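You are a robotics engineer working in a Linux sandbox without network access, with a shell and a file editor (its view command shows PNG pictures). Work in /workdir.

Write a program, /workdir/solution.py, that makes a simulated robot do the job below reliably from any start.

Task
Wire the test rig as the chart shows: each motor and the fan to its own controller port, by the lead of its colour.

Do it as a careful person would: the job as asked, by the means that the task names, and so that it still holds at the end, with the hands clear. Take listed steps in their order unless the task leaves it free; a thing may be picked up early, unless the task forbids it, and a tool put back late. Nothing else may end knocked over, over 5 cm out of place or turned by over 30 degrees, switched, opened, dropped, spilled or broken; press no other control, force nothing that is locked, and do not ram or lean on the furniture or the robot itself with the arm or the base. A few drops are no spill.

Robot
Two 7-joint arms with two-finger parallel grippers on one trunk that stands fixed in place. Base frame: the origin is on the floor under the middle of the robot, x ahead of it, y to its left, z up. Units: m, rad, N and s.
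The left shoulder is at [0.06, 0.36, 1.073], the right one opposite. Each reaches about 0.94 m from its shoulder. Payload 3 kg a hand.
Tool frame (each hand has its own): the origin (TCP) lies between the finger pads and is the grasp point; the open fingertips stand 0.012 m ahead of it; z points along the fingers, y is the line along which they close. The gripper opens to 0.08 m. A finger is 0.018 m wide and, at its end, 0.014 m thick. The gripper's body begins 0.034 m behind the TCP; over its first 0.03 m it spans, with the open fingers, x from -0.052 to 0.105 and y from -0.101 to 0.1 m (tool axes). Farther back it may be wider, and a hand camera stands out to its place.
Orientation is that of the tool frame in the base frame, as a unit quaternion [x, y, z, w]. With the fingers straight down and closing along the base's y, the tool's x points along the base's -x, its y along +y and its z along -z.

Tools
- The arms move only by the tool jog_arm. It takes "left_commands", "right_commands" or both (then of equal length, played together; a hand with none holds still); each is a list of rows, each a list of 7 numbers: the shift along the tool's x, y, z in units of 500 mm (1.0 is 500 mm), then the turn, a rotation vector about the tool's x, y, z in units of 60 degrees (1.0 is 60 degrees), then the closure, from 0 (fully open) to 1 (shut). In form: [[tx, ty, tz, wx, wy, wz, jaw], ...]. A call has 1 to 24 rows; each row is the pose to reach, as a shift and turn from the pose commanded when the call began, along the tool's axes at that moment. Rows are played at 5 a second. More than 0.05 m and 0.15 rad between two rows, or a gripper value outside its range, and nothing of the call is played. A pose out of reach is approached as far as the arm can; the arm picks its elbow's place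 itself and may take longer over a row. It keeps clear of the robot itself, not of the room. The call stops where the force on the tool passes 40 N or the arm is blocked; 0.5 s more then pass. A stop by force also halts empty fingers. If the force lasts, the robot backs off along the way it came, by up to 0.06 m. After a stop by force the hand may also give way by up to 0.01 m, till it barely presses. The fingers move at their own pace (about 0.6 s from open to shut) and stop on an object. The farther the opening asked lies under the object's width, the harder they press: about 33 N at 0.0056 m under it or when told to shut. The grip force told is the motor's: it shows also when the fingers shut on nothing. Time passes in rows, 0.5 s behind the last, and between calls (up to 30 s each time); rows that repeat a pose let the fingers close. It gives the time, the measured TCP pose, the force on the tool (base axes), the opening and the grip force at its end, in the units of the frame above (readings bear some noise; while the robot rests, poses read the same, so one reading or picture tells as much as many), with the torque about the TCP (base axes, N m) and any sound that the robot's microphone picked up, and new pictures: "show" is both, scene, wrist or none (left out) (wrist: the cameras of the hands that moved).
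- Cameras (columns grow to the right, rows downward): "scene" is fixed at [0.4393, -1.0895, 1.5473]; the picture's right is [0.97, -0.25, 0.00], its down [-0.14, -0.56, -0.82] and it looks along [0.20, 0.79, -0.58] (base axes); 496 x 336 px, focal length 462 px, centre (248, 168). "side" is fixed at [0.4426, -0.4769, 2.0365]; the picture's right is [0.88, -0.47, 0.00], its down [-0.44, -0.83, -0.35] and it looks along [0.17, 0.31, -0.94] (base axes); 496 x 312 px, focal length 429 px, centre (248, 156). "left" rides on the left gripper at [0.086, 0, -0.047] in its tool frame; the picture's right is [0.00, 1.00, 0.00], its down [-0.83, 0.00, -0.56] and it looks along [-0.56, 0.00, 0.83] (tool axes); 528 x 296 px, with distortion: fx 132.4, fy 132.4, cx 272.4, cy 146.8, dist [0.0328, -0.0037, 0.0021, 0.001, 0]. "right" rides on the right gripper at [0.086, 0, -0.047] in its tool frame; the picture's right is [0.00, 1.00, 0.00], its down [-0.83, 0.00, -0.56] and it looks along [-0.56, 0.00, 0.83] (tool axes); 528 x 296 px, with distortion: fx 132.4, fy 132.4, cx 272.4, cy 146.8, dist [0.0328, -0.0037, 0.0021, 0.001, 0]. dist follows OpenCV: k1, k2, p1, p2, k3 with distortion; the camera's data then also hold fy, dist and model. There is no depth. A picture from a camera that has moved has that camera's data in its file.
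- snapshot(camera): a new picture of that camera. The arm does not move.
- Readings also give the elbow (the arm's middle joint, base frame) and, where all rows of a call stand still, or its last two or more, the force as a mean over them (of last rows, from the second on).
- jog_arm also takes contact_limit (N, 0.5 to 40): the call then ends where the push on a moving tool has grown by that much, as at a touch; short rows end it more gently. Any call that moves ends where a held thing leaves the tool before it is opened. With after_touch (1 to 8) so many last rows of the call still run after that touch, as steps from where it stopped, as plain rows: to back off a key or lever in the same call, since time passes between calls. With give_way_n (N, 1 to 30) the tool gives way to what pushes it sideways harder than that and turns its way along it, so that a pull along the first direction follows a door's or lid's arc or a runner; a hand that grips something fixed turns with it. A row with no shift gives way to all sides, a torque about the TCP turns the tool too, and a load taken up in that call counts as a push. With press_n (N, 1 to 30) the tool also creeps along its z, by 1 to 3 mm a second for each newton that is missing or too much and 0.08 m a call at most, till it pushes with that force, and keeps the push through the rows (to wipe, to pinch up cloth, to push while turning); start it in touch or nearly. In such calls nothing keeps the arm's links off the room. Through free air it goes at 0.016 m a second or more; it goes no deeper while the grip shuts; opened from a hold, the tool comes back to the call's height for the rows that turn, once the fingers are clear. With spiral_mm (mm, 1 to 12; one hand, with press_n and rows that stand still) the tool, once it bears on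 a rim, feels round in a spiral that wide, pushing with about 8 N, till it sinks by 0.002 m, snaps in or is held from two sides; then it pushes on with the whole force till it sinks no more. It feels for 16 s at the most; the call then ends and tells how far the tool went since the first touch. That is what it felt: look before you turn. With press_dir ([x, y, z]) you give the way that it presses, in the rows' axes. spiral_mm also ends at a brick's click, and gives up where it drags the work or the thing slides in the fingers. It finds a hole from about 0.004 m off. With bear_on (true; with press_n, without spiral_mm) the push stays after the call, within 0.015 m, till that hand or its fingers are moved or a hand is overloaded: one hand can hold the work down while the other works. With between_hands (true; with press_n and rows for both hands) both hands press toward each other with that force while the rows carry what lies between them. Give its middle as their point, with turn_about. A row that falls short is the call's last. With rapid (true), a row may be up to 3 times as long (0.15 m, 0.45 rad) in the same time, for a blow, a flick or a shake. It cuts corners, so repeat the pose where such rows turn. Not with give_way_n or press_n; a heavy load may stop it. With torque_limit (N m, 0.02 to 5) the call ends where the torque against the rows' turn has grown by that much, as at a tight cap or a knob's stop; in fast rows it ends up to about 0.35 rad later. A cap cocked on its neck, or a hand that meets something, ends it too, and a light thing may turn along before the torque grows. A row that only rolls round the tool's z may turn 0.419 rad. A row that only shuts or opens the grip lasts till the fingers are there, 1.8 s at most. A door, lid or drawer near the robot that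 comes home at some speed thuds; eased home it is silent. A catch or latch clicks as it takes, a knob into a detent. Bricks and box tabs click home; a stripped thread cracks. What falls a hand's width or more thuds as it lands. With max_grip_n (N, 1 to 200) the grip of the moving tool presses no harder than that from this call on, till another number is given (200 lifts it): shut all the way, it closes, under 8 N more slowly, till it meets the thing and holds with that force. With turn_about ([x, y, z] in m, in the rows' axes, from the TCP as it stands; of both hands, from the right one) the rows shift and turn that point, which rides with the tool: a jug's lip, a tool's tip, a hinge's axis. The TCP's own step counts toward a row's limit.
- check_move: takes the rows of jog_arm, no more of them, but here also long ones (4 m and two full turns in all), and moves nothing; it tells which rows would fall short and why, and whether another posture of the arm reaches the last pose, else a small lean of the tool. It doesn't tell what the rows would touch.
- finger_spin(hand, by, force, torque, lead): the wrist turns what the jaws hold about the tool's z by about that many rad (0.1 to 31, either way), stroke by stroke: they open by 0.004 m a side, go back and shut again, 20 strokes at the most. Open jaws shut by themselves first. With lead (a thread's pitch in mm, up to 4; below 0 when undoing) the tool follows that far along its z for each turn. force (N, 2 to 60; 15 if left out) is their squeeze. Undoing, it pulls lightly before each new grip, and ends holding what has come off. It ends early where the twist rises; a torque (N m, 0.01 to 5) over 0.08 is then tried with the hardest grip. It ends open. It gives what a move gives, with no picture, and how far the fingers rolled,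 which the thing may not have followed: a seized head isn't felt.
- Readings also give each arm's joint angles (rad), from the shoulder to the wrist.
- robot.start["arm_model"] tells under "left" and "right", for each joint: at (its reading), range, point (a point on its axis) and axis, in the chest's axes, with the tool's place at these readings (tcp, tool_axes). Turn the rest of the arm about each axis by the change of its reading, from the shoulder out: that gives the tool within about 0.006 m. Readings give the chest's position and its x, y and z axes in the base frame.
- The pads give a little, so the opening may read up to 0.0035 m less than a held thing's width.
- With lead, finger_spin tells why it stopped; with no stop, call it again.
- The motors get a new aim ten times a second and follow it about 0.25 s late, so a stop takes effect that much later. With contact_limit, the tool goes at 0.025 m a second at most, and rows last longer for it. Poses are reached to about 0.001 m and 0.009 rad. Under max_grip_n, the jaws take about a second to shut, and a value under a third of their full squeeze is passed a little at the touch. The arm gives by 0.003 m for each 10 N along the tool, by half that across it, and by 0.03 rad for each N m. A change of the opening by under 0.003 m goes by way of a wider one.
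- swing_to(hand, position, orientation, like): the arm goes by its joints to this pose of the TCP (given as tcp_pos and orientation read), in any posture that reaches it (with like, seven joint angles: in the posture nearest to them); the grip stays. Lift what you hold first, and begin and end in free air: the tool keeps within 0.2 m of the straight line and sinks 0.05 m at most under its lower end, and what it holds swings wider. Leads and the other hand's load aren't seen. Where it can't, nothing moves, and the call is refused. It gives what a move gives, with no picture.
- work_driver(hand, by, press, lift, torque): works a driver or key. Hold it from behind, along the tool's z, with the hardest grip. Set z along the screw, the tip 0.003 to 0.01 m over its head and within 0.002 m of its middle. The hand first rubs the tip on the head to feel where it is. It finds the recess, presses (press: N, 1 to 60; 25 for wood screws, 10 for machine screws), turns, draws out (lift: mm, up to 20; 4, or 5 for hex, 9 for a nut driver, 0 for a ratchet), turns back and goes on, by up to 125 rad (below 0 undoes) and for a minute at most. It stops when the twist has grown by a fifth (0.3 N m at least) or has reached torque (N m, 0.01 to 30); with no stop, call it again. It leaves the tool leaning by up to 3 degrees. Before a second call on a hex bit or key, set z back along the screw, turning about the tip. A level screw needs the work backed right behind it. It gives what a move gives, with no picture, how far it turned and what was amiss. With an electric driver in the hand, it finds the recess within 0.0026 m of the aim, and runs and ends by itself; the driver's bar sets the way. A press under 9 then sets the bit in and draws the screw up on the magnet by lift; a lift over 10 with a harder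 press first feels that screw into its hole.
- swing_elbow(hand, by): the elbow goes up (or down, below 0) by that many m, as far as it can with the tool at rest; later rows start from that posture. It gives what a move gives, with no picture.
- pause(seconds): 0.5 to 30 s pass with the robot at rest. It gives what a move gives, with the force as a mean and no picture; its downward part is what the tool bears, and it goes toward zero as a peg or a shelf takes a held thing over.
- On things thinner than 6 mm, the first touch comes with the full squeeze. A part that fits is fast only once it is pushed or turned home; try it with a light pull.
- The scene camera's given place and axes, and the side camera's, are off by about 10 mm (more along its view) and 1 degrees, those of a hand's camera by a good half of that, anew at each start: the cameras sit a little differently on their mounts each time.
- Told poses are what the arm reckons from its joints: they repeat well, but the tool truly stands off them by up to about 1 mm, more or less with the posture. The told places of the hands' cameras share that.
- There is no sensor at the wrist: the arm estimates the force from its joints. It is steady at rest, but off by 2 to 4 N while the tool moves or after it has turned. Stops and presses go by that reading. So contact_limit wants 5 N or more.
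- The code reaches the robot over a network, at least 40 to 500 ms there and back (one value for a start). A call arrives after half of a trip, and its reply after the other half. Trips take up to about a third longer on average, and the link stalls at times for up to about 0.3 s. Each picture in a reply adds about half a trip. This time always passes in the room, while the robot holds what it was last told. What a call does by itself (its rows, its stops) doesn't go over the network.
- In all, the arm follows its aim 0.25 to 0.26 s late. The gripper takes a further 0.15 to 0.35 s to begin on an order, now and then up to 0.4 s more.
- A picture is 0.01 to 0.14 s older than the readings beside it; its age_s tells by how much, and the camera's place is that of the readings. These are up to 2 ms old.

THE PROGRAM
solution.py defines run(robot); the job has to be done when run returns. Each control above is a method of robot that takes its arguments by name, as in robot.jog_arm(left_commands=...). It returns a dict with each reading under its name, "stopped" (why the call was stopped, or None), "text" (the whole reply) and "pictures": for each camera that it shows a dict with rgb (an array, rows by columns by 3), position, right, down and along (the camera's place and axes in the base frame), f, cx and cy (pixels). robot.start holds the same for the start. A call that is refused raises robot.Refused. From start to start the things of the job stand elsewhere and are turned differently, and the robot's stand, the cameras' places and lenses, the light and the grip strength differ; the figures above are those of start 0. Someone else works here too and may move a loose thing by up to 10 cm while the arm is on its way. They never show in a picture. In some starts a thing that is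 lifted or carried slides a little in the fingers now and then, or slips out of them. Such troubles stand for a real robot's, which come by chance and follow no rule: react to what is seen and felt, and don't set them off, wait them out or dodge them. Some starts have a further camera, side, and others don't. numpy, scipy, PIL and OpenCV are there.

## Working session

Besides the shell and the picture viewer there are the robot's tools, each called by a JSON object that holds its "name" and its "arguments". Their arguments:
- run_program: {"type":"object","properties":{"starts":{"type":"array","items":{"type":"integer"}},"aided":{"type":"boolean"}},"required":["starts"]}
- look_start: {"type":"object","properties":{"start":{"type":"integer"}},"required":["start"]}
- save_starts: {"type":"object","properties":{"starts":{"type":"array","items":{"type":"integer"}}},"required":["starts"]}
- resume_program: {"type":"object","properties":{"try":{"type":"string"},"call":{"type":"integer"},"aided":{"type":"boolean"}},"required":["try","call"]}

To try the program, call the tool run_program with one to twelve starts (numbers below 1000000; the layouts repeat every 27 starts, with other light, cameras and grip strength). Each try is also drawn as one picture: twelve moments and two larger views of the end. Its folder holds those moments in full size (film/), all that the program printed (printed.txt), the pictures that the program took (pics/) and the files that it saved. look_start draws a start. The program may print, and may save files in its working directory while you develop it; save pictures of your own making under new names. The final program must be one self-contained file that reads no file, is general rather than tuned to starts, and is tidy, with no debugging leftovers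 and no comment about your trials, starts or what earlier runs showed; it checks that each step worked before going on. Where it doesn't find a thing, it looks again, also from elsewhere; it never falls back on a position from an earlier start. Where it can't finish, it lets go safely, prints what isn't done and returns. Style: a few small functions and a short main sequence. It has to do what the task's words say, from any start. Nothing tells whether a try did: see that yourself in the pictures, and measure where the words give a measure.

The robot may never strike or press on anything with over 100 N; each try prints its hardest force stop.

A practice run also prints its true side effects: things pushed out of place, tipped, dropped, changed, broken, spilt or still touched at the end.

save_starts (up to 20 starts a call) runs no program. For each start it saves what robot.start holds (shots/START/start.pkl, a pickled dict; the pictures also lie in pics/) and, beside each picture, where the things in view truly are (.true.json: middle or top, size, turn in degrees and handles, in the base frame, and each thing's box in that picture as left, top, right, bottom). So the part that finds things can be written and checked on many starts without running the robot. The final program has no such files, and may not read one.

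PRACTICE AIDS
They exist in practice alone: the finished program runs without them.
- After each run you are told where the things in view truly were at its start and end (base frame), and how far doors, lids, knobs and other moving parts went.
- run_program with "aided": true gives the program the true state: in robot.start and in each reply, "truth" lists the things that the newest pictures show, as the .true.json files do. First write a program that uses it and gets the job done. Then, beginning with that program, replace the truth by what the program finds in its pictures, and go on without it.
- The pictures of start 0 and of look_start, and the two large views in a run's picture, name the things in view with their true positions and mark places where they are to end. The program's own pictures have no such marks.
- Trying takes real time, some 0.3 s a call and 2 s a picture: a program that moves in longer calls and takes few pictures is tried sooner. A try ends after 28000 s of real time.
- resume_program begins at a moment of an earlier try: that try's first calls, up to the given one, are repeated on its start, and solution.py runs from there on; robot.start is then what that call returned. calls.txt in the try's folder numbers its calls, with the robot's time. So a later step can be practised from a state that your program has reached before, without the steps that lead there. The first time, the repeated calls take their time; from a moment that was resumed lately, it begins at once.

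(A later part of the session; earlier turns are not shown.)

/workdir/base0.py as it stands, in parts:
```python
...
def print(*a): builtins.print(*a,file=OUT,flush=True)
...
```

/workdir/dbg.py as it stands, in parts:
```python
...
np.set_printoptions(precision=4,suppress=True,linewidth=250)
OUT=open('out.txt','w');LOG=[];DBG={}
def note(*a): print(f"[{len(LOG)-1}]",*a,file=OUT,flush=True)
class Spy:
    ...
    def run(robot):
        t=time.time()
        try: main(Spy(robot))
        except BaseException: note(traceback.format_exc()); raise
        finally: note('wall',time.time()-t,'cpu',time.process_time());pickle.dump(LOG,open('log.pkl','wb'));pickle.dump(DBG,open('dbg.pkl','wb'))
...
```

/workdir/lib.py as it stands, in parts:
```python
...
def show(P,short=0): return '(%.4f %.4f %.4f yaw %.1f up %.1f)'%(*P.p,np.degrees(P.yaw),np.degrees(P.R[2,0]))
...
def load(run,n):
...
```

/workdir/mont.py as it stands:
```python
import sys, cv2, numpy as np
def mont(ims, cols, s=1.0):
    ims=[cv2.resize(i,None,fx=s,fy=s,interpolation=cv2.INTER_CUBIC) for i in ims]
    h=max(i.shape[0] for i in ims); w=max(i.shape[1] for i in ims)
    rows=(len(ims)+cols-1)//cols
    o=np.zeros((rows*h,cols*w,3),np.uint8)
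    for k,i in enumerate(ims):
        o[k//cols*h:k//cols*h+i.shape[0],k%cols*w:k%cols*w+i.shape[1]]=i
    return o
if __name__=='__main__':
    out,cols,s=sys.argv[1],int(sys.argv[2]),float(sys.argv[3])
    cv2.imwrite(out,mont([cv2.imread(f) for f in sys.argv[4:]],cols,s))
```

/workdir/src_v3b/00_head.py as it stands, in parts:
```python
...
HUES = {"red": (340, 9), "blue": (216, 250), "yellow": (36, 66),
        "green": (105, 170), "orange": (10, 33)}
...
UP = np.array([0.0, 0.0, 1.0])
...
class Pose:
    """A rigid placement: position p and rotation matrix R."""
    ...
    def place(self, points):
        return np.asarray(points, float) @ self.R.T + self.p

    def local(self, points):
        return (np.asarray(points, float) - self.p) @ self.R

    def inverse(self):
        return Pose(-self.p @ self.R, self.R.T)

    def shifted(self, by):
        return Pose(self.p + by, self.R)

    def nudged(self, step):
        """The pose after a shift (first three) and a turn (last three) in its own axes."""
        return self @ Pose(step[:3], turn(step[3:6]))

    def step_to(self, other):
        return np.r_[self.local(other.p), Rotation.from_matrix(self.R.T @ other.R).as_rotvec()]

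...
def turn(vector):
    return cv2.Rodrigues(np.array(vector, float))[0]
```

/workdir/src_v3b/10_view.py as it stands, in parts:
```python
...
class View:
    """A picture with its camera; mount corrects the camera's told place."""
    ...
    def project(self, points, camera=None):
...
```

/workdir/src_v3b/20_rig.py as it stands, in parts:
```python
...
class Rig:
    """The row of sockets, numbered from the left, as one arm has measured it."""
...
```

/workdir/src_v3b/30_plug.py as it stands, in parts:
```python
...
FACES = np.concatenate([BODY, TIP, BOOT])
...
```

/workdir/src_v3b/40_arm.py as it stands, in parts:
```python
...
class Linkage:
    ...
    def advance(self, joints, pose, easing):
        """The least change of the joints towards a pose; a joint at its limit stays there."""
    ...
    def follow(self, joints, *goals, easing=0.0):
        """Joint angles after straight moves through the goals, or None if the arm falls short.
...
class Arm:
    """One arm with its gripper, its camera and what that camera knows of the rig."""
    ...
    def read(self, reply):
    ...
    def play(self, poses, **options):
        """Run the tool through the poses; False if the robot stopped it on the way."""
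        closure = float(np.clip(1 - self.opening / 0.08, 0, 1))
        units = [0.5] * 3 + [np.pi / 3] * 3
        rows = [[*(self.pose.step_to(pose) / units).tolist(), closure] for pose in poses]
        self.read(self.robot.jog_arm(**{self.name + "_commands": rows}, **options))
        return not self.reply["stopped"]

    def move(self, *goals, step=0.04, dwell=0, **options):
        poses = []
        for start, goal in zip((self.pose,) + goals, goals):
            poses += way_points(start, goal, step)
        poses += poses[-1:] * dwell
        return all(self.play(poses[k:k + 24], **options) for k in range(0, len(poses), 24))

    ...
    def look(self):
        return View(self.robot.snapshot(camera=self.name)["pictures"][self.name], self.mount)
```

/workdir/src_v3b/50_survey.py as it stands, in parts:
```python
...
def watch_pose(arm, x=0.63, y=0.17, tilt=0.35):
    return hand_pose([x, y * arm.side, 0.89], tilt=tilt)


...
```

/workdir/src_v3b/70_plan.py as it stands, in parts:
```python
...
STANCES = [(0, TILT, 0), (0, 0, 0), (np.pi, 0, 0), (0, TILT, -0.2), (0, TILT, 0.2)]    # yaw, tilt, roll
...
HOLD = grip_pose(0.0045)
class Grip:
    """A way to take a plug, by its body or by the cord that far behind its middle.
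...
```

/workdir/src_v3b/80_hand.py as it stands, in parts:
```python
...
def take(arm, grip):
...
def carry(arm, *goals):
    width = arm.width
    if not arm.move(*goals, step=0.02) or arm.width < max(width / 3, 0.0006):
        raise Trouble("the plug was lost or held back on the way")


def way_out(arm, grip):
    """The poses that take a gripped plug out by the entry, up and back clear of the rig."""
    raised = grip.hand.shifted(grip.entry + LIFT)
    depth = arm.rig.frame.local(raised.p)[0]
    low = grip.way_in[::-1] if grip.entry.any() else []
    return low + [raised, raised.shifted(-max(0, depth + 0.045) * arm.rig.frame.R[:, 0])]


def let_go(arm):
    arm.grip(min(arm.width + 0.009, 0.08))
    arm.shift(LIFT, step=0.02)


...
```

```bash
cd /workdir && for g in osmesa egl; do MUJOCO_GL=$g timeout 60 python -c "
import mujoco,time
m=mujoco.MjModel.from_xml_string('<mujoco><worldbody><geom size=\".1\"/></worldbody></mujoco>');d=mujoco.MjData(m)
r=mujoco.Renderer(m,296,528);mujoco.mj_forward(m,d);r.update_scene(d);r.render();t=time.time();print(r.render().mean(),time.time()-t)" 2>&1 | tail -1; done; python - <<'E'
import pickle
L=pickle.load(open('/workdir/runs/011_start24/log.pkl','rb'))
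p=L[44]['pictures']['left'];print({k:v for k,v in p.items() if k!='rgb'})
print([k for k in L[60]])
for n in range(47,71):print(n,L[n]['call'],{k:(len(v) if 'comm' in k else v) for k,v in L[n]['args'].items() if k not in('like','orientation','press_dir','position')},L[n]['time_s'])
for n in (46,70,94,118,143,168,193):
    T={(t['name'],tuple(t['centre'])):t for k in range(n-3,n+1) for t in L[k].get('truth',[])}
    print(n,[(k[0][0]+k[0][-4],[round(x,3) for x in k[1]],t.get('yaw',0)+90) for k,t in T.items() if k[0][0] in ('g' if n<100 else '')+('o' if 90<n<150 else '')+('r' if n>140 else '')])
E
```

```text
AttributeError: 'NoneType' object has no attribute 'glGetError'
AttributeError: 'NoneType' object has no attribute 'eglQueryString'
{'position': array([0.6948, 0.1702, 0.9625]), 'right': array([ 9.e-04, -1.e+00, -4.e-03]), 'down': array([-0.9685, -0.0018,  0.2493]), 'along': array([-0.2493,  0.0036, -0.9685]), 'f': 132.4, 'cx': 272.4, 'cy': 146.8, 'fy': 132.4, 'dist': array([ 0.0328, -0.0037,  0.0021,  0.001 ,  0.    ]), 'model': 'radial', 'age_s': 0.038}
['stopped', 'text', 'time_s', 'left_tcp_pos', 'left_orientation', 'left_ft_force', 'left_ft_torque', 'left_gripper_width', 'left_gripper_force', 'left_joint angles', 'left_elbow', 'right_tcp_pos', 'right_orientation', 'right_ft_force', 'right_ft_torque', 'right_gripper_width', 'right_gripper_force', 'right_joint angles', 'right_elbow', "right joints allow a turn about the tool's z of", 'chest position', 'chest axes', 'truth', 'pictures', 'call', 'args']
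47 jog_arm {'left_commands': 9} 88.7
48 jog_arm {'right_commands': 4} 91.1Traceback (most recent call last):
  File "<stdin>", line 5, in <module>
KeyError: 'time_s'
```

```bash
cd /workdir && python - <<'E'
import pickle
L=pickle.load(open('/workdir/runs/011_start24/log.pkl','rb'))
for n in (46,70,94,118,143,168,193):
    T={(t['name'],tuple(round(x,3) for x in t['centre'])):t for k in range(n-1,n+1) for t in L[k].get('truth',[])}
    print(n,[(k[0][0]+k[0][-4],k[1],t.get('yaw',0)+90) for k,t in T.items() if k[0][0] in ('g' if n<100 else '')+('o' if 90<n<150 else '')+('r' if n>140 else '')])
print(L[46]['truth'][:2]); print(set(t['name'] for t in L[46]['truth']))
print({k:v for k,v in L[44].items() if 'left' in k})
E
```

```text
46 [('gl', (0.654, -0.174, 0.743), 90), ('gp', (0.739, -0.114, 0.746), 6.0), ('gp', (0.75, -0.214, 0.746), 6.0)]
70 [('gl', (0.679, -0.128, 0.751), 90), ('gp', (0.782, -0.073, 0.771), 0.0), ('gp', (0.751, -0.212, 0.746), -14.0)]
94 [('gl', (0.7, -0.164, 0.758), 90), ('gp', (0.782, -0.073, 0.771), 0.0), ('gp', (0.782, -0.255, 0.771), 0.0), ('ol', (0.563, -0.3, 0.743), 90), ('op', (0.663, -0.27, 0.746), -12.0), ('op', (0.643, -0.368, 0.746), -11.0)]
118 [('ol', (0.66, -0.19, 0.75), 90), ('op', (0.782, -0.121, 0.771), 0.0), ('op', (0.653, -0.338, 0.746), -76.0)]
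143 [('rl', (0.66, 0.254, 0.743), 90), ('rp', (0.728, 0.332, 0.746), 20.0), ('rp', (0.763, 0.238, 0.746), 20.0), ('ol', (0.703, -0.22, 0.76), 90), ('op', (0.782, -0.121, 0.77), 1.0), ('op', (0.782, -0.32, 0.77), 0.0)]
168 [('rl', (0.68, 0.149, 0.75), 90), ('rp', (0.721, 0.285, 0.746), 53.0), ('rp', (0.782, 0.071, 0.771), 0.0)]
193 [('rl', (0.695, 0.141, 0.757), 90), ('rp', (0.782, 0.21, 0.77), 0.0), ('rp', (0.782, 0.071, 0.771), 0.0)]
[{'name': 'red lead', 'centre': [0.66, 0.254, 0.743], 'corners': [[0.627, 0.211, 0.742], [0.745, 0.232, 0.746], [0.711, 0.326, 0.746], [0.61, 0.27, 0.742]], 'top_z': 0.746}, {'name': 'red plug', 'centre': [0.728, 0.332, 0.746], 'size': [0.016, 0.013, 0.041], 'yaw': -70.0, 'tilt': 90, 'foot_top_z': [0.74, 0.753]}]
{'red plug', 'green lead', 'blue plug', 'wiring chart', 'blue lead', 'red lead', 'orange lead', 'yellow plug', 'orange plug', 'green plug', 'yellow lead'}
{}
```

```bash
cd /workdir && cat > mock.py <<'E'
"""Home-made stand-in for the bench: five stiff leads, kinematic fingers, a painter's renderer."""
import mujoco,pickle,numpy as np,cv2,os
INIT=pickle.load(open('/workdir/init.pkl','rb'))
COLS=list(HUES);SOCK=['red','blue','red','blue','yellow','green','orange','yellow','green','orange']
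ALONG=np.array([.235,.165,.096,.048,0,-.048,-.096,-.165,-.23,-.295])
RGB=dict(red=(.70,.16,.17),blue=(.12,.22,.62),yellow=(.88,.74,.22),green=(.16,.56,.26),orange=(.9,.42,.16))
N=7;SEG=.3/(2*N+1)
def xml(y0,EI=3.2e-4,pm=.008,mu=.7):
    k=EI/SEG
    def branch(c,e):
        s=f'<body name="{c}{e}" pos="{SEG+.0205} 0 0"><joint type="ball" pos="-.0205 0 0" stiffness="{2*k}"/><geom type="box" size=".0125 .008 .0065" mass="{pm}"/><geom name="{c}{e}tip" type="box" size=".004 .006 .00275" pos=".0165 0 0" mass=".0005"/><geom size=".003" fromto="-.0125 0 0 -.018 0 0" mass=".0002"/></body>'
        for i in range(N):
            head=f'pos="{SEG} 0 0"' if i<N-1 else (f'pos="{SEG/2} 0 0"' if e==0 else f'pos="{-SEG/2} 0 0" quat="0 0 0 1"')
            s=f'<body name="{c}{e}_{i}" {head}><joint type="ball"/><geom fromto="0 0 0 {SEG} 0 0"/>{s}</body>'
        return s
    leads=''.join(f'<body name="{c}"><freejoint/><geom fromto="{-SEG/2} 0 0 {SEG/2} 0 0"/>{branch(c,0)}{branch(c,1)}</body>' for c in COLS)
    eq=''.join(f'<weld name="{c}{e}" body1="world" body2="{c}{e}" active="false"/>' for c in COLS for e in (0,1))
    fing=''.join(f'<body name="f{i}" mocap="true" pos="0 {i} 2"><geom type="box" size=".009 .007 .025" pos="0 0 -.013"/></body>' for i in (0,1))
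    return f'''<mujoco><option timestep=".002" integrator="implicitfast" iterations="30" tolerance="1e-7" jacobian="sparse"/>
    <default><joint stiffness="{k}" damping="{k*.03}" armature="2e-6"/><geom type="capsule" size=".002" mass="{.0176*SEG}" friction="{mu}" solref=".004 1" solimp=".97 .995 .001"/><equality solref=".004 1" solimp=".99 .999 .001"/></default>
    <worldbody><geom type="box" size=".4 1 .02" pos=".955 0 .72"/><geom name="rig" type="box" size=".03 .3 .035" pos=".8255 {y0-.03} .775"/>
    <body name="hand" mocap="true"/>{fing}{leads}</worldbody><equality><weld name="hold" body1="hand" body2="red0" active="false"/>{eq}</equality></mujoco>'''
def real_layout(s):
    import json,glob
    T={}
    for f in glob.glob(f'/workdir/shots/{s}/**/*.true.json',recursive=True):
        J=json.load(open(f));J=J if isinstance(J,list) else next(v for v in J.values() if isinstance(v,list))
        for t in J:
            if t['name'].endswith('plug'):T[t['name'],tuple(t['centre'])]=t
    m,p,R,cols,along=INIT[s]['cal']['left'][:5];y0=p[1]+along[4]
    out=[]
    for c in COLS:
        t=[t for k,t in T.items() if k[0]==c+' plug'];P=np.mean([x['centre'] for x in t],0)
        out.append((P[0],P[1]-y0,np.radians(np.mean([x['yaw'] for x in t])+90)))
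    return y0,out
def quat(R): return np.roll(Rotation.from_matrix(R).as_quat(),1)
class World:
    class Refused(Exception):pass
    def __init__(s,seed,**kw):
        s.rng=rng=np.random.default_rng(seed)
        if not os.path.exists('/workdir/lay.pkl'):pickle.dump([real_layout(k) for k in range(27)],open('/workdir/lay.pkl','wb'))
        LAY=pickle.load(open('/workdir/lay.pkl','rb'));s.y0,lay=LAY[seed%27]
        while seed>=27:
            lay=[np.array(LAY[rng.integers(27)][1][i])+rng.normal(0,[.003,.01,.03]) for i in range(5)]
            P=np.array([Pose([x,y,0],turn(a*UP)).place([0,e,0]) for x,y,a in lay for e in (-.05,.05)])
            if (np.linalg.norm(P[:,None]-P,axis=2)+np.eye(10)).min()>.035 and not((P[:,0]>.773)&(abs(P[:,1]+.03)<.33)).any():break
        kw=kw or dict(EI=rng.uniform(2.8e-4,3.6e-4),mu=rng.uniform(.6,.8))
        s.m=m=mujoco.MjModel.from_xml_string(xml(s.y0,**kw));s.d=d=mujoco.MjData(m)
        bend=np.array([.52,.42,.30,.19,.10,.04,.01,0]);bend*=np.pi/2/bend.sum()
        for c,(x,y,a),h in zip(COLS,lay,rng.permutation(5)):
            q=m.jnt_qposadr[m.body(c).jntadr[0]];d.qpos[q:q+7]=np.r_[0,0,0,quat(turn((a+np.pi/2)*UP))]
            d.qpos[q+7:q+71]=np.concatenate([quat(turn(sg*b*UP)) for sg in (-1,1) for b in bend])
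            mujoco.mj_kinematics(m,d);d.qpos[q:q+3]=np.array([x,y+s.y0,.747+.014*h])-(d.body(c+'0').xpos+d.body(c+'1').xpos)/2
        mujoco.mj_step(m,d,400)
        s.seats=[Pose([.7825,s.y0+a,.77]) for a in ALONG];s.start=dict(INIT[0]['start']);s.start['time_s']=s.t=5.;s.events=[];s.held=None;s.latched={};s.calm=True
        s.A={a:Arm(s,a) for a in ('left','right')}
        J=pickle.load(open('/workdir/j0.pkl','rb'))
        for n,a in s.A.items():a.joints=a.linkage.follow(J[n],watch_pose(a));a.pose=watch_pose(a);a.width=.08
        s.heard='';s.start.update(s.reply())
    def pose(s,b): return Pose(s.d.body(b).xpos,s.d.body(b).xmat.reshape(3,3))
    def cord(s,c):
        h=[[s.pose(f'{c}{e}').place([-.0205,0,0])]+[s.d.body(f'{c}{e}_{i}').xpos for i in range(N)] for e in (0,1)];return np.array(h[0]+h[1][::-1])
    def truth(s):
        P=[(c,s.pose(c+e)) for c in COLS for e in '01']
        return [dict(name=c+' plug',centre=p.p.round(4).tolist(),yaw=round(np.degrees(p.yaw)-90),tilt=round(90+np.degrees(np.arcsin(p.R[2,0])))) for c,p in P]
    def reply(s,stopped=None):
        r=dict(stopped=stopped,text='\n'.join(['time']+([f'heard: {s.heard}'] if s.heard else [])+([stopped] if stopped else [])),time_s=s.t,pictures={},truth=s.truth());s.heard=''
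        for n,a in s.A.items():r.update({n+'_tcp_pos':a.pose.p,n+'_orientation':Rotation.from_matrix(a.pose.R).as_quat(),n+'_joint angles':a.joints,n+'_ft_force':np.zeros(3),n+'_gripper_width':a.width,n+'_gripper_force':0})
        return r
    def weld(s,name,body,rel):
        i=s.m.eq(name).id;s.m.eq_obj2id[i]=s.m.body(body).id;s.m.eq_data[i]=np.r_[0,0,0,rel.p,quat(rel.R),1];s.d.eq_active[i]=1
    def eqf(s,name):
        k=np.flatnonzero(s.d.efc_id[:s.d.ne]==s.m.eq(name).id);return s.d.efc_force[k[:3]] if len(k) else np.zeros(3)
    def touches(s):
        out=[];C=s.d.contact;B=s.m.geom_bodyid[C.geom]
        for k in np.flatnonzero((B.min(1)==2)|(B.min(1)==3)):out.append((B[k].min()-2,B[k].max(),-C.dist[k],C.frame[k,:3]))
        return out
    def tick(s,a,P,w,n):
        d=s.d;P0,w0=a.pose,a.width;g=.002 if s.held else 0
        pos=[np.array([Q.p]+[Q.place([0,sg*(x/2+.007+g/2),0]) for sg in (-1,1)]) for Q,x in ((P0,w0),(P,w))]
        a.pose,a.width=P,w;d.mocap_quat[:]=quat(P.R)
        near=s.held or np.linalg.norm((d.xpos[4:]-P.p)*[1,1,2],axis=1).min()<.06
        if not near and s.calm:d.mocap_pos[:]=pos[1];return
        for k in range(n):d.mocap_pos[:]=pos[0]+(pos[1]-pos[0])*(k+1)/n;mujoco.mj_step(s.m,d)
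        s.calm=abs(d.qvel).max()<.3
        for b in list(s.latched):
            if abs(s.eqf(b)[0])>9 and b!=s.held:
                s.strain=getattr(s,'strain',0)+1
                if s.strain>3:s.strain=0;del s.latched[b];d.eq_active[s.m.eq(b).id]=0;s.heard+='pop ';s.events.append('pop')
    def go(s,a,P,w=None,limit=40):
        P0,w0=a.pose,a.width;w=w0 if w is None else w;st=P0.step_to(P);n=int(max(np.linalg.norm(st[:3])/.001,np.linalg.norm(st[3:])/.015,abs(w-w0)/.002))+1
        if not s.held and s.calm and min(P.p[2],P0.p[2])>.80:n=1
        for k in range(n):
            s.tick(a,P0.nudged(st*(k+1)/n),w0+(w-w0)*(k+1)/n,4)
            if s.held and s.held not in s.latched and np.linalg.norm(s.eqf('hold'))>limit and k>1:
                s.over=getattr(s,'over',0)+1
                if s.over>2:s.events.append('taut');return 'taut'
            else:s.over=0
            if limit<40 and not s.held and a.pose.p[2]<.79 and any(t[2]>.0011 for t in s.touches()):return 'touch'
    def shut(s,a):
        while a.width>1e-4:
            s.tick(a,a.pose,max(0,a.width-.0004),5);T=s.touches();y=a.pose.R[:,1]
            pen=[max([t for t in T if t[0]==f and abs(t[3]@y)>.8]+[(0,0,-1)],key=lambda t:t[2]) for f in (0,1)]
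            if pen[0][2]+pen[1][2]>.0006:
                s.held=s.m.body(pen[0][1]).name
                if s.held not in s.latched:s.weld('hold',s.held,a.pose.inverse()@s.pose(s.held))
                return
        a.width=0.
    def jog_arm(s,contact_limit=40,press_n=None,**k):
        n='left' if 'left_commands' in k else 'right';a=s.A[n];P0=a.pose;stop=None
        if press_n:
            if s.held and '_' not in s.held:
                p=s.pose(s.held);i=np.argmin([np.linalg.norm(q.p-p.p) for q in s.seats]);seat=s.seats[i]
                if p.R[2,2]<0:seat=seat.nudged([0,0,0,np.pi,0,0])
                e=seat.step_to(p)
                if np.linalg.norm(e[1:3])<.005 and np.linalg.norm(e[3:])<.25:
                    g=s.m.geom(s.held+'tip');g.contype=0;g.conaffinity=0
                    if not s.go(a,seat@p.inverse()@a.pose,limit=25):
                        s.d.eq_active[0]=0;s.weld(s.held,s.held,s.pose(s.held));s.latched[s.held]=i;s.heard+='snap sank'
            return s.reply()
        for r in k[n+'_commands']:
            P=P0.nudged(np.array(r[:6])*([.5]*3+[np.pi/3]*3));w=.08*(1-r[6]);s.t+=.2
            if w==0 and not s.held and a.width>0:s.shut(a)
            if w>0 and s.held:a.width+=.002;s.held=None;s.d.eq_active[0]=0
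            if s.held in s.latched:continue
            for _ in range(3):a.joints,err=a.linkage.advance(a.joints,P,0)
            stop=s.go(a,P,w if w>0 else None,contact_limit)
            if stop:break
        return s.reply(stop)
    def swing_to(s,hand,position,orientation,like):
        a=s.A[hand];a.pose=Pose(position,Rotation.from_quat(orientation).as_matrix());a.joints=np.array(like);return s.reply()
    def draw(s,project,scale,shape):
        im=np.empty((shape[0]*2,shape[1]*2,3),np.uint8);im[:]=(108,136,166);px=lambda p:np.rint((project(p)*2+.5).clip(-2e4,2e4)*16).astype(np.int32)
        for y in np.arange(-.33,.27,.05)+s.y0:
            for (x0,z0,x1,z1) in ((.795,.74,.795,.81),(.795,.81,.86,.81)):cv2.fillConvexPoly(im,px(np.array([[x0,y,z0],[x0,y+.05,z0],[x1,y+.05,z1],[x1,y,z1]])),(165,165,165),8,4)
        items=[]
        for c in COLS:
            P=s.cord(c);P=np.r_[np.linspace(P[:-1],P[1:],4,endpoint=False,axis=1).reshape(-1,3),P[-1:]];Q=px(P);col=np.array(RGB[c])*255
            R=.002*scale(P)*32
            for i in range(len(P)-1):
                v=(Q[i+1]-Q[i])*1.;v/=np.linalg.norm(v)+1e-9;o=v[::-1]*[1,-1]*max(R[i]-8,1)
                items.append((P[i:i+2,2].mean(),[(np.int32([Q[i]+o-8*v,Q[i+1]+o+8*v,Q[i+1]-o+8*v,Q[i]-o-8*v]),col*.85)]))
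            for e in '01':
                p=s.pose(c+e);F=px(p.place(FACES)).astype(float);E=np.roll(F,-1,1)-F;fc=E[:,0,0]*E[:,1,1]<E[:,0,1]*E[:,1,0]
                nz=np.array([-p.R[2,0],p.R[2,0],-p.R[2,1],p.R[2,1],-p.R[2,2],p.R[2,2]])*.2+.8
                parts=sorted([(0,0,col),(1 if fc[1] else -1,6,np.array([240.,240,240])),(1 if fc[0] else -1,12,np.array([25.,25,28]))],key=lambda x:x[0])
                items.append((p.p[2],[(np.int32(F[o+i]),k*nz[i]) for _,o,k in parts for i in range(6) if fc[o+i]]))
        for _,polys in sorted(items,key=lambda x:x[0]):
            for q,c in polys:cv2.fillConvexPoly(im,q,c.tolist(),8,4)
        return cv2.resize(im,shape[::-1],interpolation=cv2.INTER_AREA)
    def plan(s): return s.draw(lambda p:np.stack([s.y0+.38-p[...,1],.82-p[...,0]],-1)*480,lambda p:480+0*p[:,0],(150,400))
    def snapshot(s,camera):
        a=s.A[camera]
        for _ in range(30):
            if not s.calm:s.tick(a,a.pose,a.width,10)
        C=a.pose@Pose([.086,0,-.047],np.array([[0,1,0],[-.829,0,-.559],[-.559,0,.829]]).T)
        pic=dict(rgb=np.zeros((8,8,3),np.uint8),position=C.p,right=C.R[:,0],down=C.R[:,1],along=C.R[:,2],f=132.4,fy=132.4,cx=272.4,cy=146.8,dist=np.array([.0328,-.0037,.0021,.001,0]))
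        v=View(pic);im=s.draw(v.project,lambda p:132.4/np.maximum(C.local(p)[:,2],.02),(296,528))
        pic['rgb']=np.uint8((cv2.GaussianBlur(np.float32(im),(0,0),.7)+s.rng.standard_normal((296,528,1),np.float32)*1.5).clip(0,255))
        return dict(text='taken',pictures={camera:pic},truth=s.truth())
    def links(s):
        out=''
        for i,a in enumerate(COLS):
            for b in COLS[i+1:]:
                A,B=s.cord(a),s.cord(b);w=0
                for p,q in zip(A,A[1:]):
                    for r,t in zip(B,B[1:]):
                        M=np.c_[(q-p)[:2],(r-t)[:2]];D=np.linalg.det(M)
                        if abs(D)>1e-12:
                            x=np.linalg.solve(M,(r-p)[:2])
                            if (0<=x).all() and (x<1).all():w+=np.sign(D)*np.sign((p+x[0]*(q-p)-r-x[1]*(t-r))[2])
                if abs(w)>1:out+=f' {a[0]}{b[0]}{abs(w):.0f}'
        return out
E
cat > t_cal.py <<'E'
exec(open('lib.py').read())
L=pickle.load(open('runs/011_start24/log.pkl','rb'));pickle.dump({n:L[45][n+'_joint angles'] for n in ('left','right')},open('j0.pkl','wb'));del L
exec(open('mock.py').read())
np.set_printoptions(precision=3)
for kw in (dict(EI=3.2e-4,mu=.7),dict(EI=2e-4,mu=.7),dict(EI=2e-4,mu=.5),dict(EI=1.4e-4,mu=.5)):
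    t=time.time();W=World(24,**kw);arms={n:Arm(W,n) for n in W.A};print(kw,[show(W.pose('green'+e),1) for e in '01'])
    for n,b,k in (('right','green0',5),('right','green1',8),('right','orange0',6),('left','red1',2)):
        a=arms[n];a.rig=Rig(Pose([.795,W.y0,.77]),list(zip(SOCK,ALONG)));p=W.pose(b);g=Grip(p,p,0,STANCES[0],0,(0,0));take(a,g)
        h=a.rig.seats[k]@HOLD;carry(a,*way_out(a,g),h.shifted([-.028,0,.024]),h.shifted([-.012,0,0]));a.play([a.pose],press_n=20);let_go(a);a.move(watch_pose(a));v=a.look()
        print('  ',b,W.latched,[show(W.pose(b[:-1]+e),1) for e in '01'],W.cord(b[:-1]).mean(0))
    print(time.time()-t)
cv2.imwrite('v/a.png',v.rgb[...,::-1]*255)
E
python t_cal.py
```

```text
{'EI': 0.00032, 'mu': 0.7} ['(0.7347 -0.0852 0.7465 yaw 10.0 up 0.0)', '(0.7515 -0.2428 0.7465 yaw 1.9 up 0.0)']
   down [0. 0. 0.] [0. 0. 0.]
   width 0.015199999999999977 0
   green0 {'green0': np.int64(5)} ['(0.7821 -0.0727 0.7693 yaw -0.0 up 0.1)', '(0.7537 -0.2480 0.7465 yaw -18.5 up 0.0)'] [ 0.689 -0.147  0.751]
   down [0. 0. 0.] [0. 0. 0.]
   width 0.015199999999999977 0
   green1 {'green0': np.int64(5), 'green1': np.int64(8)} ['(0.7821 -0.0727 0.7693 yaw 0.0 up 0.0)', '(0.7821 -0.2547 0.7693 yaw -0.0 up 0.0)'] [ 0.704 -0.164  0.761]
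   down [0. 0. 0.] [0. 0. 0.]
   width 0.015199999999999977 0
   orange0 {'green0': np.int64(5), 'green1': np.int64(8), 'orange0': np.int64(6)} ['(0.7821 -0.1207 0.7693 yaw 0.1 up 0.0)', '(0.6388 -0.3860 0.7465 yaw -91.5 up -0.0)'] [ 0.676 -0.226  0.754]
   down [0. 0. 0.] [0. 0. 0.]
   width 0.015199999999999977 0
   red1 {'green0': np.int64(5), 'green1': np.int64(8), 'orange0': np.int64(6), 'red1': np.int64(2)} ['(0.7022 0.3429 0.7465 yaw 73.7 up 0.0)', '(0.7821 0.0713 0.7693 yaw -0.1 up 0.0)'] [0.696 0.182 0.752]
2.0437796115875244
{'EI': 0.0002, 'mu': 0.7} ['(0.7367 -0.0968 0.7465 yaw 2.9 up 0.0)', '(0.7509 -0.2313 0.7465 yaw 9.2 up 0.0)']
   down [0. 0. 0.] [0. 0. 0.]
   width 0.015199999999999977 0
   green0 {'green0': np.int64(5)} ['(0.7821 -0.0727 0.7693 yaw -0.0 up 0.0)', '(0.7534 -0.2349 0.7465 yaw -7.9 up 0.0)'] [ 0.687 -0.145  0.751]
   down [0. 0. 0.] [0. 0. 0.]
   width 0.015199999999999977 0
   green1 {'green0': np.int64(5), 'green1': np.int64(8)} ['(0.7821 -0.0727 0.7693 yaw 0.0 up 0.0)', '(0.7821 -0.2547 0.7693 yaw -0.0 up 0.0)'] [ 0.705 -0.164  0.757]
   down [0. 0. 0.] [0. 0. 0.]
   width 0.015199999999999977 0
   orange0 {'green0': np.int64(5), 'green1': np.int64(8), 'orange0': np.int64(6)} ['(0.7821 -0.1207 0.7693 yaw 0.1 up 0.0)', '(0.6381 -0.3850 0.7465 yaw -90.5 up 0.0)'] [ 0.676 -0.225  0.751]
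   down [0. 0. 0.] [0. 0. 0.]
   width 0.015199999999999977 0
   red1 {'green0': np.int64(5), 'green1': np.int64(8), 'orange0': np.int64(6), 'red1': np.int64(2)} ['(0.7179 0.3536 0.7465 yaw 75.6 up -0.0)', '(0.7821 0.0713 0.7693 yaw -0.1 up 0.0)'] [0.708 0.19  0.751]
1.909576177597046
{'EI': 0.0002, 'mu': 0.5} ['(0.7366 -0.0963 0.7465 yaw 3.4 up 0.0)', '(0.7509 -0.2318 0.7465 yaw 8.6 up 0.0)']
   down [0. 0. 0.] [0. 0. 0.]
   width 0.015199999999999977 0
   green0 {'green0': np.int64(5)} ['(0.7821 -0.0727 0.7693 yaw -0.0 up 0.0)', '(0.7536 -0.2362 0.7465 yaw -10.5 up -0.0)'] [ 0.687 -0.144  0.751]
   down [0. 0. 0.] [0. 0. 0.]
   width 0.015199999999999977 0
   green1 {'green0': np.int64(5), 'green1': np.int64(8)} ['(0.7821 -0.0727 0.7693 yaw 0.0 up 0.0)', '(0.7821 -0.2547 0.7693 yaw -0.0 up 0.0)'] [ 0.705 -0.164  0.757]
   down [0. 0. 0.] [0. 0. 0.]
   width 0.015199999999999977 0
   orange0 {'green0': np.int64(5), 'green1': np.int64(8), 'orange0': np.int64(6)} ['(0.7821 -0.1207 0.7693 yaw 0.1 up 0.0)', '(0.6372 -0.3859 0.7465 yaw -93.1 up 0.0)'] [ 0.676 -0.226  0.751]
   down [0. 0. 0.] [0. 0. 0.]
   width 0.015199999999999977 0
   red1 {'green0': np.int64(5), 'green1': np.int64(8), 'orange0': np.int64(6), 'red1': np.int64(2)} ['(0.7139 0.3490 0.7465 yaw 74.1 up -0.0)', '(0.7821 0.0713 0.7693 yaw -0.1 up 0.0)'] [0.704 0.187 0.751]
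2.1754117012023926
{'EI': 0.00014, 'mu': 0.5} ['(0.7372 -0.1019 0.7465 yaw -0.3 up 0.0)', '(0.7503 -0.2261 0.7465 yaw 12.5 up 0.0)']
   down [0. 0. 0.] [0. 0. 0.]
   width 0.015199999999999977 0
   green0 {'green0': np.int64(5)} ['(0.7821 -0.0727 0.7693 yaw -0.0 up 0.0)', '(0.7527 -0.2292 0.7465 yaw -2.9 up 0.0)'] [ 0.686 -0.144  0.75 ]
   down [0. 0. 0.] [0. 0. 0.]
   width 0.015199999999999977 0
   green1 {'green0': np.int64(5), 'green1': np.int64(8)} ['(0.7821 -0.0727 0.7693 yaw 0.0 up 0.0)', '(0.7821 -0.2547 0.7693 yaw -0.0 up 0.0)'] [ 0.705 -0.164  0.755]
   down [0. 0. 0.] [0. 0. 0.]
   width 0.015199999999999977 0
   orange0 {'green0': np.int64(5), 'green1': np.int64(8), 'orange0': np.int64(6)} ['(0.7821 -0.1207 0.7693 yaw 0.1 up 0.0)', '(0.6368 -0.3830 0.7465 yaw -88.8 up 0.0)'] [ 0.674 -0.224  0.751]
   down [0. 0. 0.] [0. 0. 0.]
   width 0.015199999999999977 0
   red1 {'green0': np.int64(5), 'green1': np.int64(8), 'orange0': np.int64(6), 'red1': np.int64(2)} ['(0.7184 0.3484 0.7465 yaw 71.0 up 0.0)', '(0.7821 0.0713 0.7693 yaw -0.1 up 0.0)'] [0.705 0.187 0.75 ]
1.9616026878356934[ WARN:0@8.418] global loadsave.cpp:1063 imwrite_ Unsupported depth image for selected encoder is fallbacked to CV_8U.
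```

```bash
cd /workdir && python - <<'E'
s=open('mock.py').read()
s=s.replace("def xml(y0,EI=3.2e-4,pm=.008,mu=.7):","BEND=np.array([.42,.40,.36,.26,.10,.03,0,0]);BEND*=np.pi/2/BEND.sum()\ndef xml(y0,EI=2.2e-4,pm=.008,mu=.7,rest=0,fl=0):")
s=s.replace("bend=np.array([.52,.42,.30,.19,.10,.04,.01,0]);bend*=np.pi/2/bend.sum()","bend=BEND")
s=s.replace("            mujoco.mj_kinematics(m,d);","            m.qpos_spring[q+7:q+71]=np.concatenate([quat(turn(sg*b*kw.get('rest',0)*UP)) for sg in (-1,1) for b in bend])\n            mujoco.mj_kinematics(m,d);")
s=s.replace('armature="2e-6"','armature="2e-6" frictionloss="{fl}"')
open('mock.py','w').write(s)
E
cat > t_cal.py <<'E'
exec(open('lib.py').read())
exec(open('mock.py').read())
note=lambda *a:0
np.set_printoptions(precision=3)
print('real: .739 -.114 6 | .751 -.212 -14 | z .758 | .653 -.338 -76 | .721 .285 53 | .741 .168 58')
for kw in [dict(pm=pm,mu=mu,rest=r) for r in (.5,1) for pm in (.003,.008) for mu in (.5,1)]:
    txt=''
    for seed,steps in ((24,(('right','green0',5),('right','green1',8),('right','orange0',6),('left','red1',2))),(25,(('left','red0',0),))):
      W=World(seed,**kw);arms={n:Arm(W,n) for n in W.A}
      f=lambda P:'%.3f %.3f %.0f | '%(*P.p[:2],np.degrees(P.yaw))
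      if seed==24:txt+=f(W.pose('green0'))
      for n,b,k in steps:
        a=arms[n];a.rig=Rig(Pose([.795,W.y0,.77]),list(zip(SOCK,ALONG)));p=W.pose(b);g=Grip(p,p,0,STANCES[0],0,(0,0));take(a,g)
        h=a.rig.seats[k]@HOLD;carry(a,*way_out(a,g),h.shifted([-.028,0,.024]),h.shifted([-.012,0,0]));a.play([a.pose],press_n=20);let_go(a);a.move(watch_pose(a));v=a.look()
        txt+=f(W.pose(b[:-1]+str(1-int(b[-1])))) if b!='green1' else 'z%.3f | '%W.cord(b[:-1]).mean(0)[2]
    print(kw,txt)
E
python t_cal.py
```

```text
real: .739 -.114 6 | .751 -.212 -14 | z .758 | .653 -.338 -76 | .721 .285 53 | .741 .168 58
{'pm': 0.003, 'mu': 0.5, 'rest': 0.5} 0.736 -0.092 12 | 0.754 -0.242 -24 | z0.758 | 0.649 -0.354 -78 | 0.685 0.303 65 | 0.764 0.126 28 | 
{'pm': 0.003, 'mu': 1, 'rest': 0.5} 0.736 -0.093 11 | 0.754 -0.242 -22 | z0.758 | 0.653 -0.372 -83 | 0.710 0.319 63 | 0.721 0.171 12 | 
{'pm': 0.008, 'mu': 0.5, 'rest': 0.5} 0.738 -0.102 6 | 0.754 -0.230 -16 | z0.758 | 0.644 -0.375 -89 | 0.704 0.319 65 | 0.750 0.145 45 | 
{'pm': 0.008, 'mu': 1, 'rest': 0.5} 0.738 -0.102 5 | 0.753 -0.229 -11 | z0.758 | 0.639 -0.381 -91 | 0.721 0.345 73 | 0.706 0.179 80 | 
{'pm': 0.003, 'mu': 0.5, 'rest': 1} 0.739 -0.112 6 | 0.753 -0.223 -23 | z0.757 | 0.705 -0.312 -52 | 0.698 0.272 57 | 0.769 0.139 33 | 
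{'pm': 0.003, 'mu': 1, 'rest': 1} 0.739 -0.112 6 | 0.753 -0.222 -21 | z0.757 | 0.680 -0.343 -68 | 0.714 0.292 57 | 0.714 0.185 81 | 
{'pm': 0.008, 'mu': 0.5, 'rest': 1} 0.739 -0.112 6 | 0.752 -0.218 -19 | z0.757 | 0.668 -0.343 -72 | 0.700 0.290 60 | 0.729 0.169 66 | 
{'pm': 0.008, 'mu': 1, 'rest': 1} 0.739 -0.112 6 | 0.752 -0.218 -13 | z0.757 | 0.642 -0.372 -90 | 0.722 0.329 68 | 0.715 0.177 73 | 
```

```bash
cd /workdir && sed -i 's/kw=kw or dict(EI=rng.uniform(2.8e-4,3.6e-4),mu=rng.uniform(.6,.8))/kw=kw or dict(pm=rng.uniform(.005,.008),mu=rng.uniform(.55,.8),rest=1)/' mock.py && cat > mr.py <<'E'
# python mr.py SRC TAG seeds(a-b[:step]) [NAME=value ...]
import os;os.environ['OMP_NUM_THREADS']=os.environ['OPENBLAS_NUM_THREADS']='1'
import sys,glob,cv2;cv2.setNumThreads(1)
from mont import mont
SRC,TAG,SEEDS=sys.argv[1:4];os.makedirs(f'm/{TAG}',exist_ok=True)
exec(open('dbg.py').read().replace("open('out.txt','w')","None"))
for f in sorted(glob.glob(SRC+'/*.py')):exec(compile(open(f).read().replace('@spied',''),f,'exec'))
for x in sys.argv[4:]:exec(x)
exec(compile(open('mock.py').read(),'mock.py','exec'))
def boot(robot,arms):
    for a in arms:a.rig=Rig(Pose([.795,W.y0,.77]),list(zip(SOCK,ALONG)));a.posture=a.joints
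    return True
note0=note
def note(*a):
    note0(*a)
    if a[0] in('STEP','END','GAVE UP'):
        im=W.plan()[...,::-1].copy();cv2.putText(im,f'{len(LOG)-1} '+' '.join(map(str,a[2:4]))[:20],(2,145),0,.45,(0,0,0),1);FILM.append(im)
seeds=[s for part in SEEDS.split(',') for r in [[int(x) for x in part.replace(':','-').split('-')]] for s in (r if len(r)==1 else range(r[0],r[1]+1,*r[2:]))]
for seed in seeds:
    t=time.time();LOG.clear();FILM=[];os.makedirs(f'm/{TAG}/{seed}',exist_ok=True);OUT=open(f'm/{TAG}/{seed}/out.txt','w');W=World(seed)
    so=sys.stdout;sys.stdout=OUT
    try:run(Spy(W))
    except Exception:note('CRASH',traceback.format_exc())
    sys.stdout=so;OUT.close();o=open(OUT.name).read();cv2.imwrite(f'm/{TAG}/{seed}/film.png',mont(FILM[:24] or [W.plan()],4))
    if len(seeds)==1:pickle.dump(LOG,open('m/log.pkl','wb'));pickle.dump(DBG,open('m/dbg.pkl','wb'))
    ok=len(W.latched)==10 and all(SOCK[i]==b[:-1] for b,i in W.latched.items())
    print(seed,'ok' if ok else 'CRASH' if 'CRASH' in o else 'FAIL',o.count('STEP'),o.count('TROUBLE')+o.count('NOT IN'),o.count(' cord-'),len(W.events),'%.0fs'%(time.time()-t),W.links(),file=open(f'm/{TAG}/{seed}/res','w'))
E
cat > ms.py <<'E'
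import sys,glob,numpy as np
for t in sys.argv[1:]:
    R=sorted((open(f).read().split() for f in glob.glob(f'm/{t}/*/res')),key=lambda r:int(r[0]));A=np.array([r[2:6] for r in R],float)
    print(t,'n',len(R),'fail',sum(r[1]!='ok' for r in R),'steps/trouble/cord/events',A.mean(0).round(2),'with trouble',(A[:,1]>0).sum(),'links',sum(len(r)>7 for r in R),'cpu',np.mean([int(r[6][:-1]) for r in R]).round())
    print('   ','; '.join(' '.join(r[:6]+r[7:]) for r in R if r[1]!='ok' or int(r[3])>1 or len(r)>7 or int(r[2])>18))
E
python mr.py src_v3b v3 24 & python mr.py src_v3b v3 25; wait; python ms.py v3; python sm.py ../m/v3/24 ../m/v3/25
```

```text
v3 n 2 fail 0 steps/trouble/cord/events [16.  3.  3.  1.] with trouble 1 links 1 cpu 50.0
    24 ok 21 6 5 2 by2
== ../m/v3/24
[125] L blue 1: @0.713 0.013 -13° cov0.05 c0.58 e0.12 k0.46 yaw-13 entry[ 5. 19.]  <135:touch> dz6.0 TROUBLE something is in the fingers' way
[142] L blue 1: @0.702 -0.004 -12° cov0.28 c1.10 e0.21 k0.89 yaw-12 entry[ 7. 34.]  <152:touch> dz6.0 TROUBLE something is in the fingers' way
[208] R yellow 7: @0.744 -0.001 65° c2.57 e0.87 k0.00 yaw25 cord-35 STAGE 0.715 -0.165 13 w3.4 MISSING {1, 3} MISSING {1, 3} MISSING {1, 3} MISSING {1, 3} BADFIND blue 0.663 -0.118 59 [ 6.7 0.3 -7.1 5. -30.7 -18. ] MISSING {3}
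[246] R yellow 7: @0.706 -0.198 -45° z0.7487 up-9.9 c0.41 e0.32 k0.09 yaw-34 entry[11. 17.]  w15.2 held(0.3 0.1 -0°) push 0s(0.6 -0.0 -0.3) OK MISSING {1, 3} MISSING {1, 3} MISSING {1, 3} MISSING {1, 3} BADFIND blue 0.668 -0.118 104 [ 7.5 -3.5 -7.5 -5.6 -34.7 17.7] BADFIND blue 0.665 -0.151 -114 [ -30.6 -5.5 -1.4 -2.9 0.4 -164.2]
[286] R blue 3: @0.679 -0.123 52° z0.7510 up4.5 mis0.28 cov0.29 c1.95 e0.12 k1.83 yaw52 entry[ 16. -12.]  <296:touch> dz5.7 TROUBLE something is in the fingers' way MISSING {1, 3} MISSING {1, 3} MISSING {1, 3} MISSING {1, 3} BADFIND blue 0.666 -0.182 -84 [-50.4 11.9 -32.4 -37. -3. 166.7]
[320] R blue 3: TROUBLE the blue plug is no longer there MISSING {1, 3} MISSING {1, 3} MISSING {1, 3} MISSING {1, 3} BADFIND blue 0.666 -0.182 -84 [-50.4 11.9 -32.4 -37. -3. 166.7]
[350] R blue 1: @0.681 -0.123 60° z0.7514 up2.5 mis0.38 cov0.27 c3.45 e0.39 k1.37 yaw63 cord-35 entry[-36. -15.] STAGE 0.715 -0.042 12 w3.8 <362:taut> TROUBLE the plug was lost or held back on the way <363:heard: pop > MISSING {3} MISSING {3} MISSING {3} MISSING {3} MISSING {3}
[387] R green 5: @0.587 -0.040 99° w15.2 held(-0.2 -0.6 -0°) push 0s(1.0 -0.0 0.3) OK MISSING {3} MISSING {3}
[420] R blue 3: @0.692 -0.128 56° mis0.26 c1.95 e0.00 k1.95 yaw56  <430:touch> dz16.3 TROUBLE something is in the fingers' way
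[438] L blue 3: @0.695 -0.133 45° c3.81 e1.28 k0.82 yaw9 cord-70 entry[-33. 20.] STAGE 0.715 -0.198 9 w3.4
[461] R blue 3: @0.687 -0.154 47° cov0.19 c3.02 e1.32 k0.00 yaw8 cord-70 entry[-45. -6.] STAGE 0.700 -0.220 9 w3.4 BADFIND blue 0.675 -0.133 89 [ 3.2 -0.1 -6.2 0.4 -18. -2.6] MISSING {3} BADFIND blue 0.675 -0.133 89 [ 3.2 -0.1 -6.2 0.4 -18. -2.6] MISSING {3} BADFIND blue 0.675 -0.133 89 [ 2.7 -0.1 -6.4 0.4 -18. -2.6] MISSING {3} BADFIND blue 0.675 -0.133 89 [ 2.7 -0.1 -6.4 0.4 -18. -2.6] MISSING {3} BADFIND blue 0.675 -0.133 89 [ 2.7 -0.1 -6.4 0.4 -18. -2.6]
[499] R blue 1: @0.675 -0.134 93° z0.7534 up-17.7 cov0.06 c3.30 e1.07 k0.53 yaw-76 cord-66 entry[-34. -9.] STAGE 0.700 -0.020 18 w3.4 MISSING {3}
[549] R blue 3: @0.711 -0.076 -57° cov0.11 c1.04 e0.63 k0.40 yaw-34 entry[-39. -4.]  w15.2 held(-0.2 -0.2 0°) push 0s(0.9 -0.0 -0.0) OK END 21
== ../m/v3/25
 MISSING {9} MISSING {9} MISSING {9} MISSING {9} MISSING {9}
[20] L red 0: @0.730 0.282 -3° w15.2 held(-0.1 -0.3 -0°) push 0s(0.8 0.0 0.1) OK MISSING {9} MISSING {9} MISSING {9} MISSING {9} MISSING {9}
[60] R green 5: @0.688 -0.184 -9° w15.2 held(-0.8 -0.3 -0°) push 0s(0.8 0.0 0.1) OK MISSING {9} MISSING {9} MISSING {9} MISSING {9} MISSING {9}
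[100] R green 8: @0.672 -0.298 -57° w15.2 held(-0.1 -0.2 0°) push 0s(0.8 -0.0 -0.0) OK MISSING {9} MISSING {9} MISSING {9} MISSING {9} MISSING {9}
[165] R orange 9: @0.744 -0.337 -30° c0.40 e0.40 k0.00 yaw-7  w15.2 held(2.9 -0.3 0°) push 0s(-2.1 -0.0 0.1) OK
[189] L red 2: @0.745 0.162 56° c2.03 e0.33 k0.00 yaw46 cord-70 STAGE 0.715 0.052 11 w3.4
[260] L blue 1: @0.691 -0.061 -38° w15.2 held(0.9 -0.0 -0°) push 0s(-0.2 -0.0 -0.2) OK BADFIND yellow 0.699 -0.100 37 [ 1.8 2.1 -9.5 0. 0. -1.8]
[284] R blue 3: @0.677 -0.108 -60° mis0.40 cov0.07 c0.60 e0.15 k0.45 yaw-60 entry[-12. 22.]  w15.2 held(-0.0 -0.2 -0°) push 0s(0.7 -0.0 -0.1) OK
[308] R yellow 4: @0.703 -0.094 40° w15.2 held(-0.0 -0.5 -0°) push 0s(0.8 0.0 0.2) OK END 11
```

View /workdir/m/v3/24/film.png

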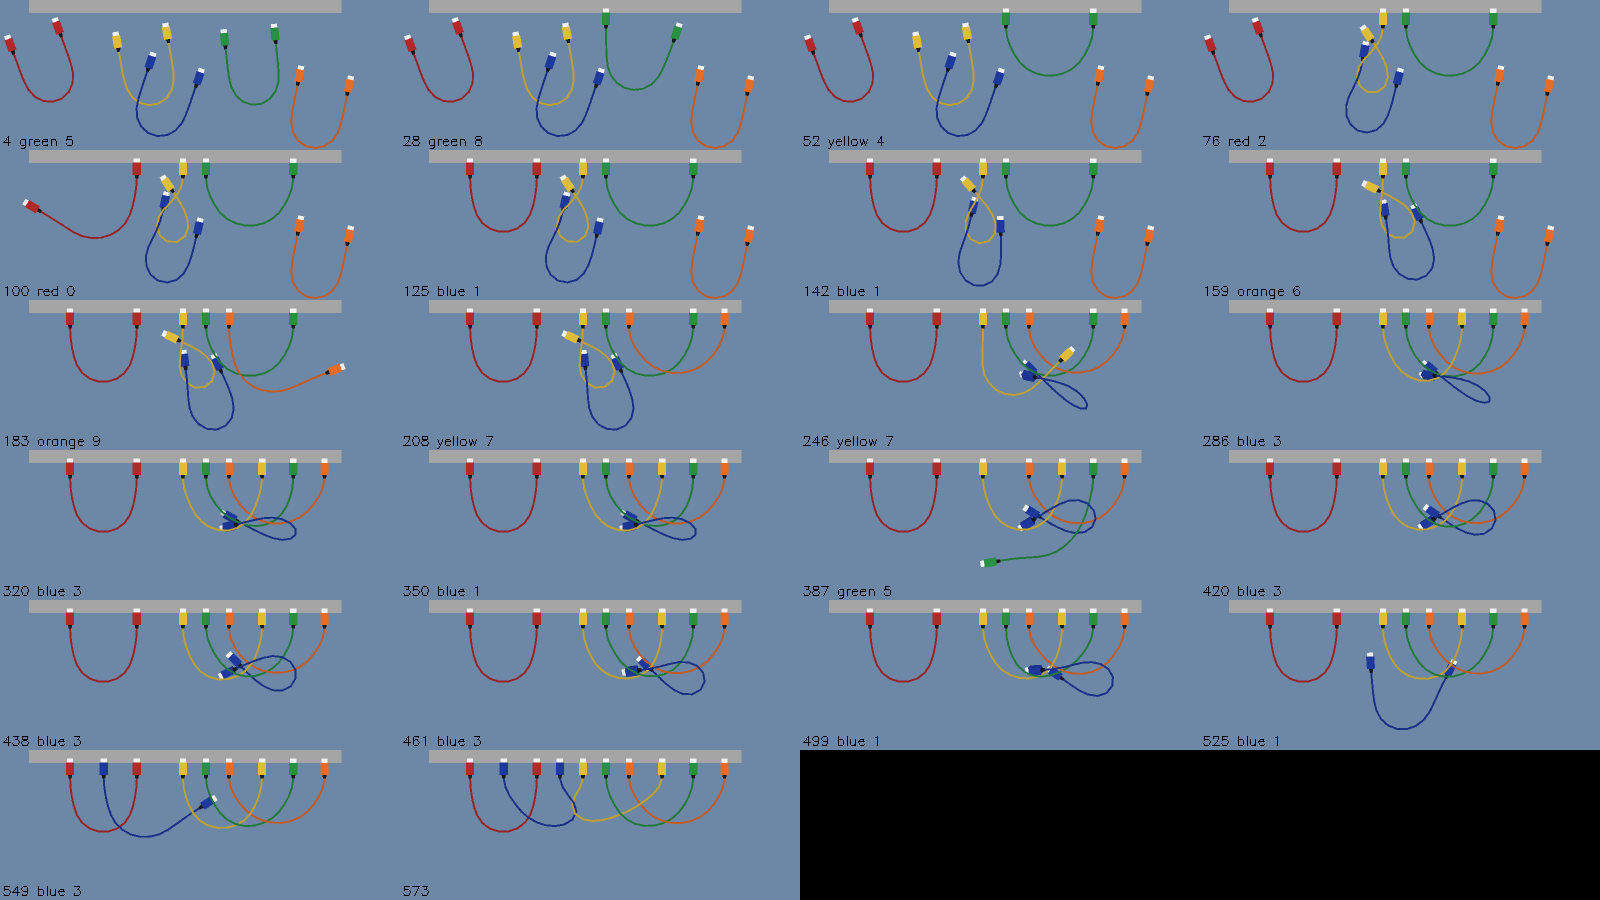

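```bash
cd /workdir && (nohup python mr.py src_v3b v3 28-126:2 >m/a.log 2>&1 &) ; (nohup python mr.py src_v3b v3 27-126:2 >m/b.log 2>&1 &)
```

```text
(no output)
```

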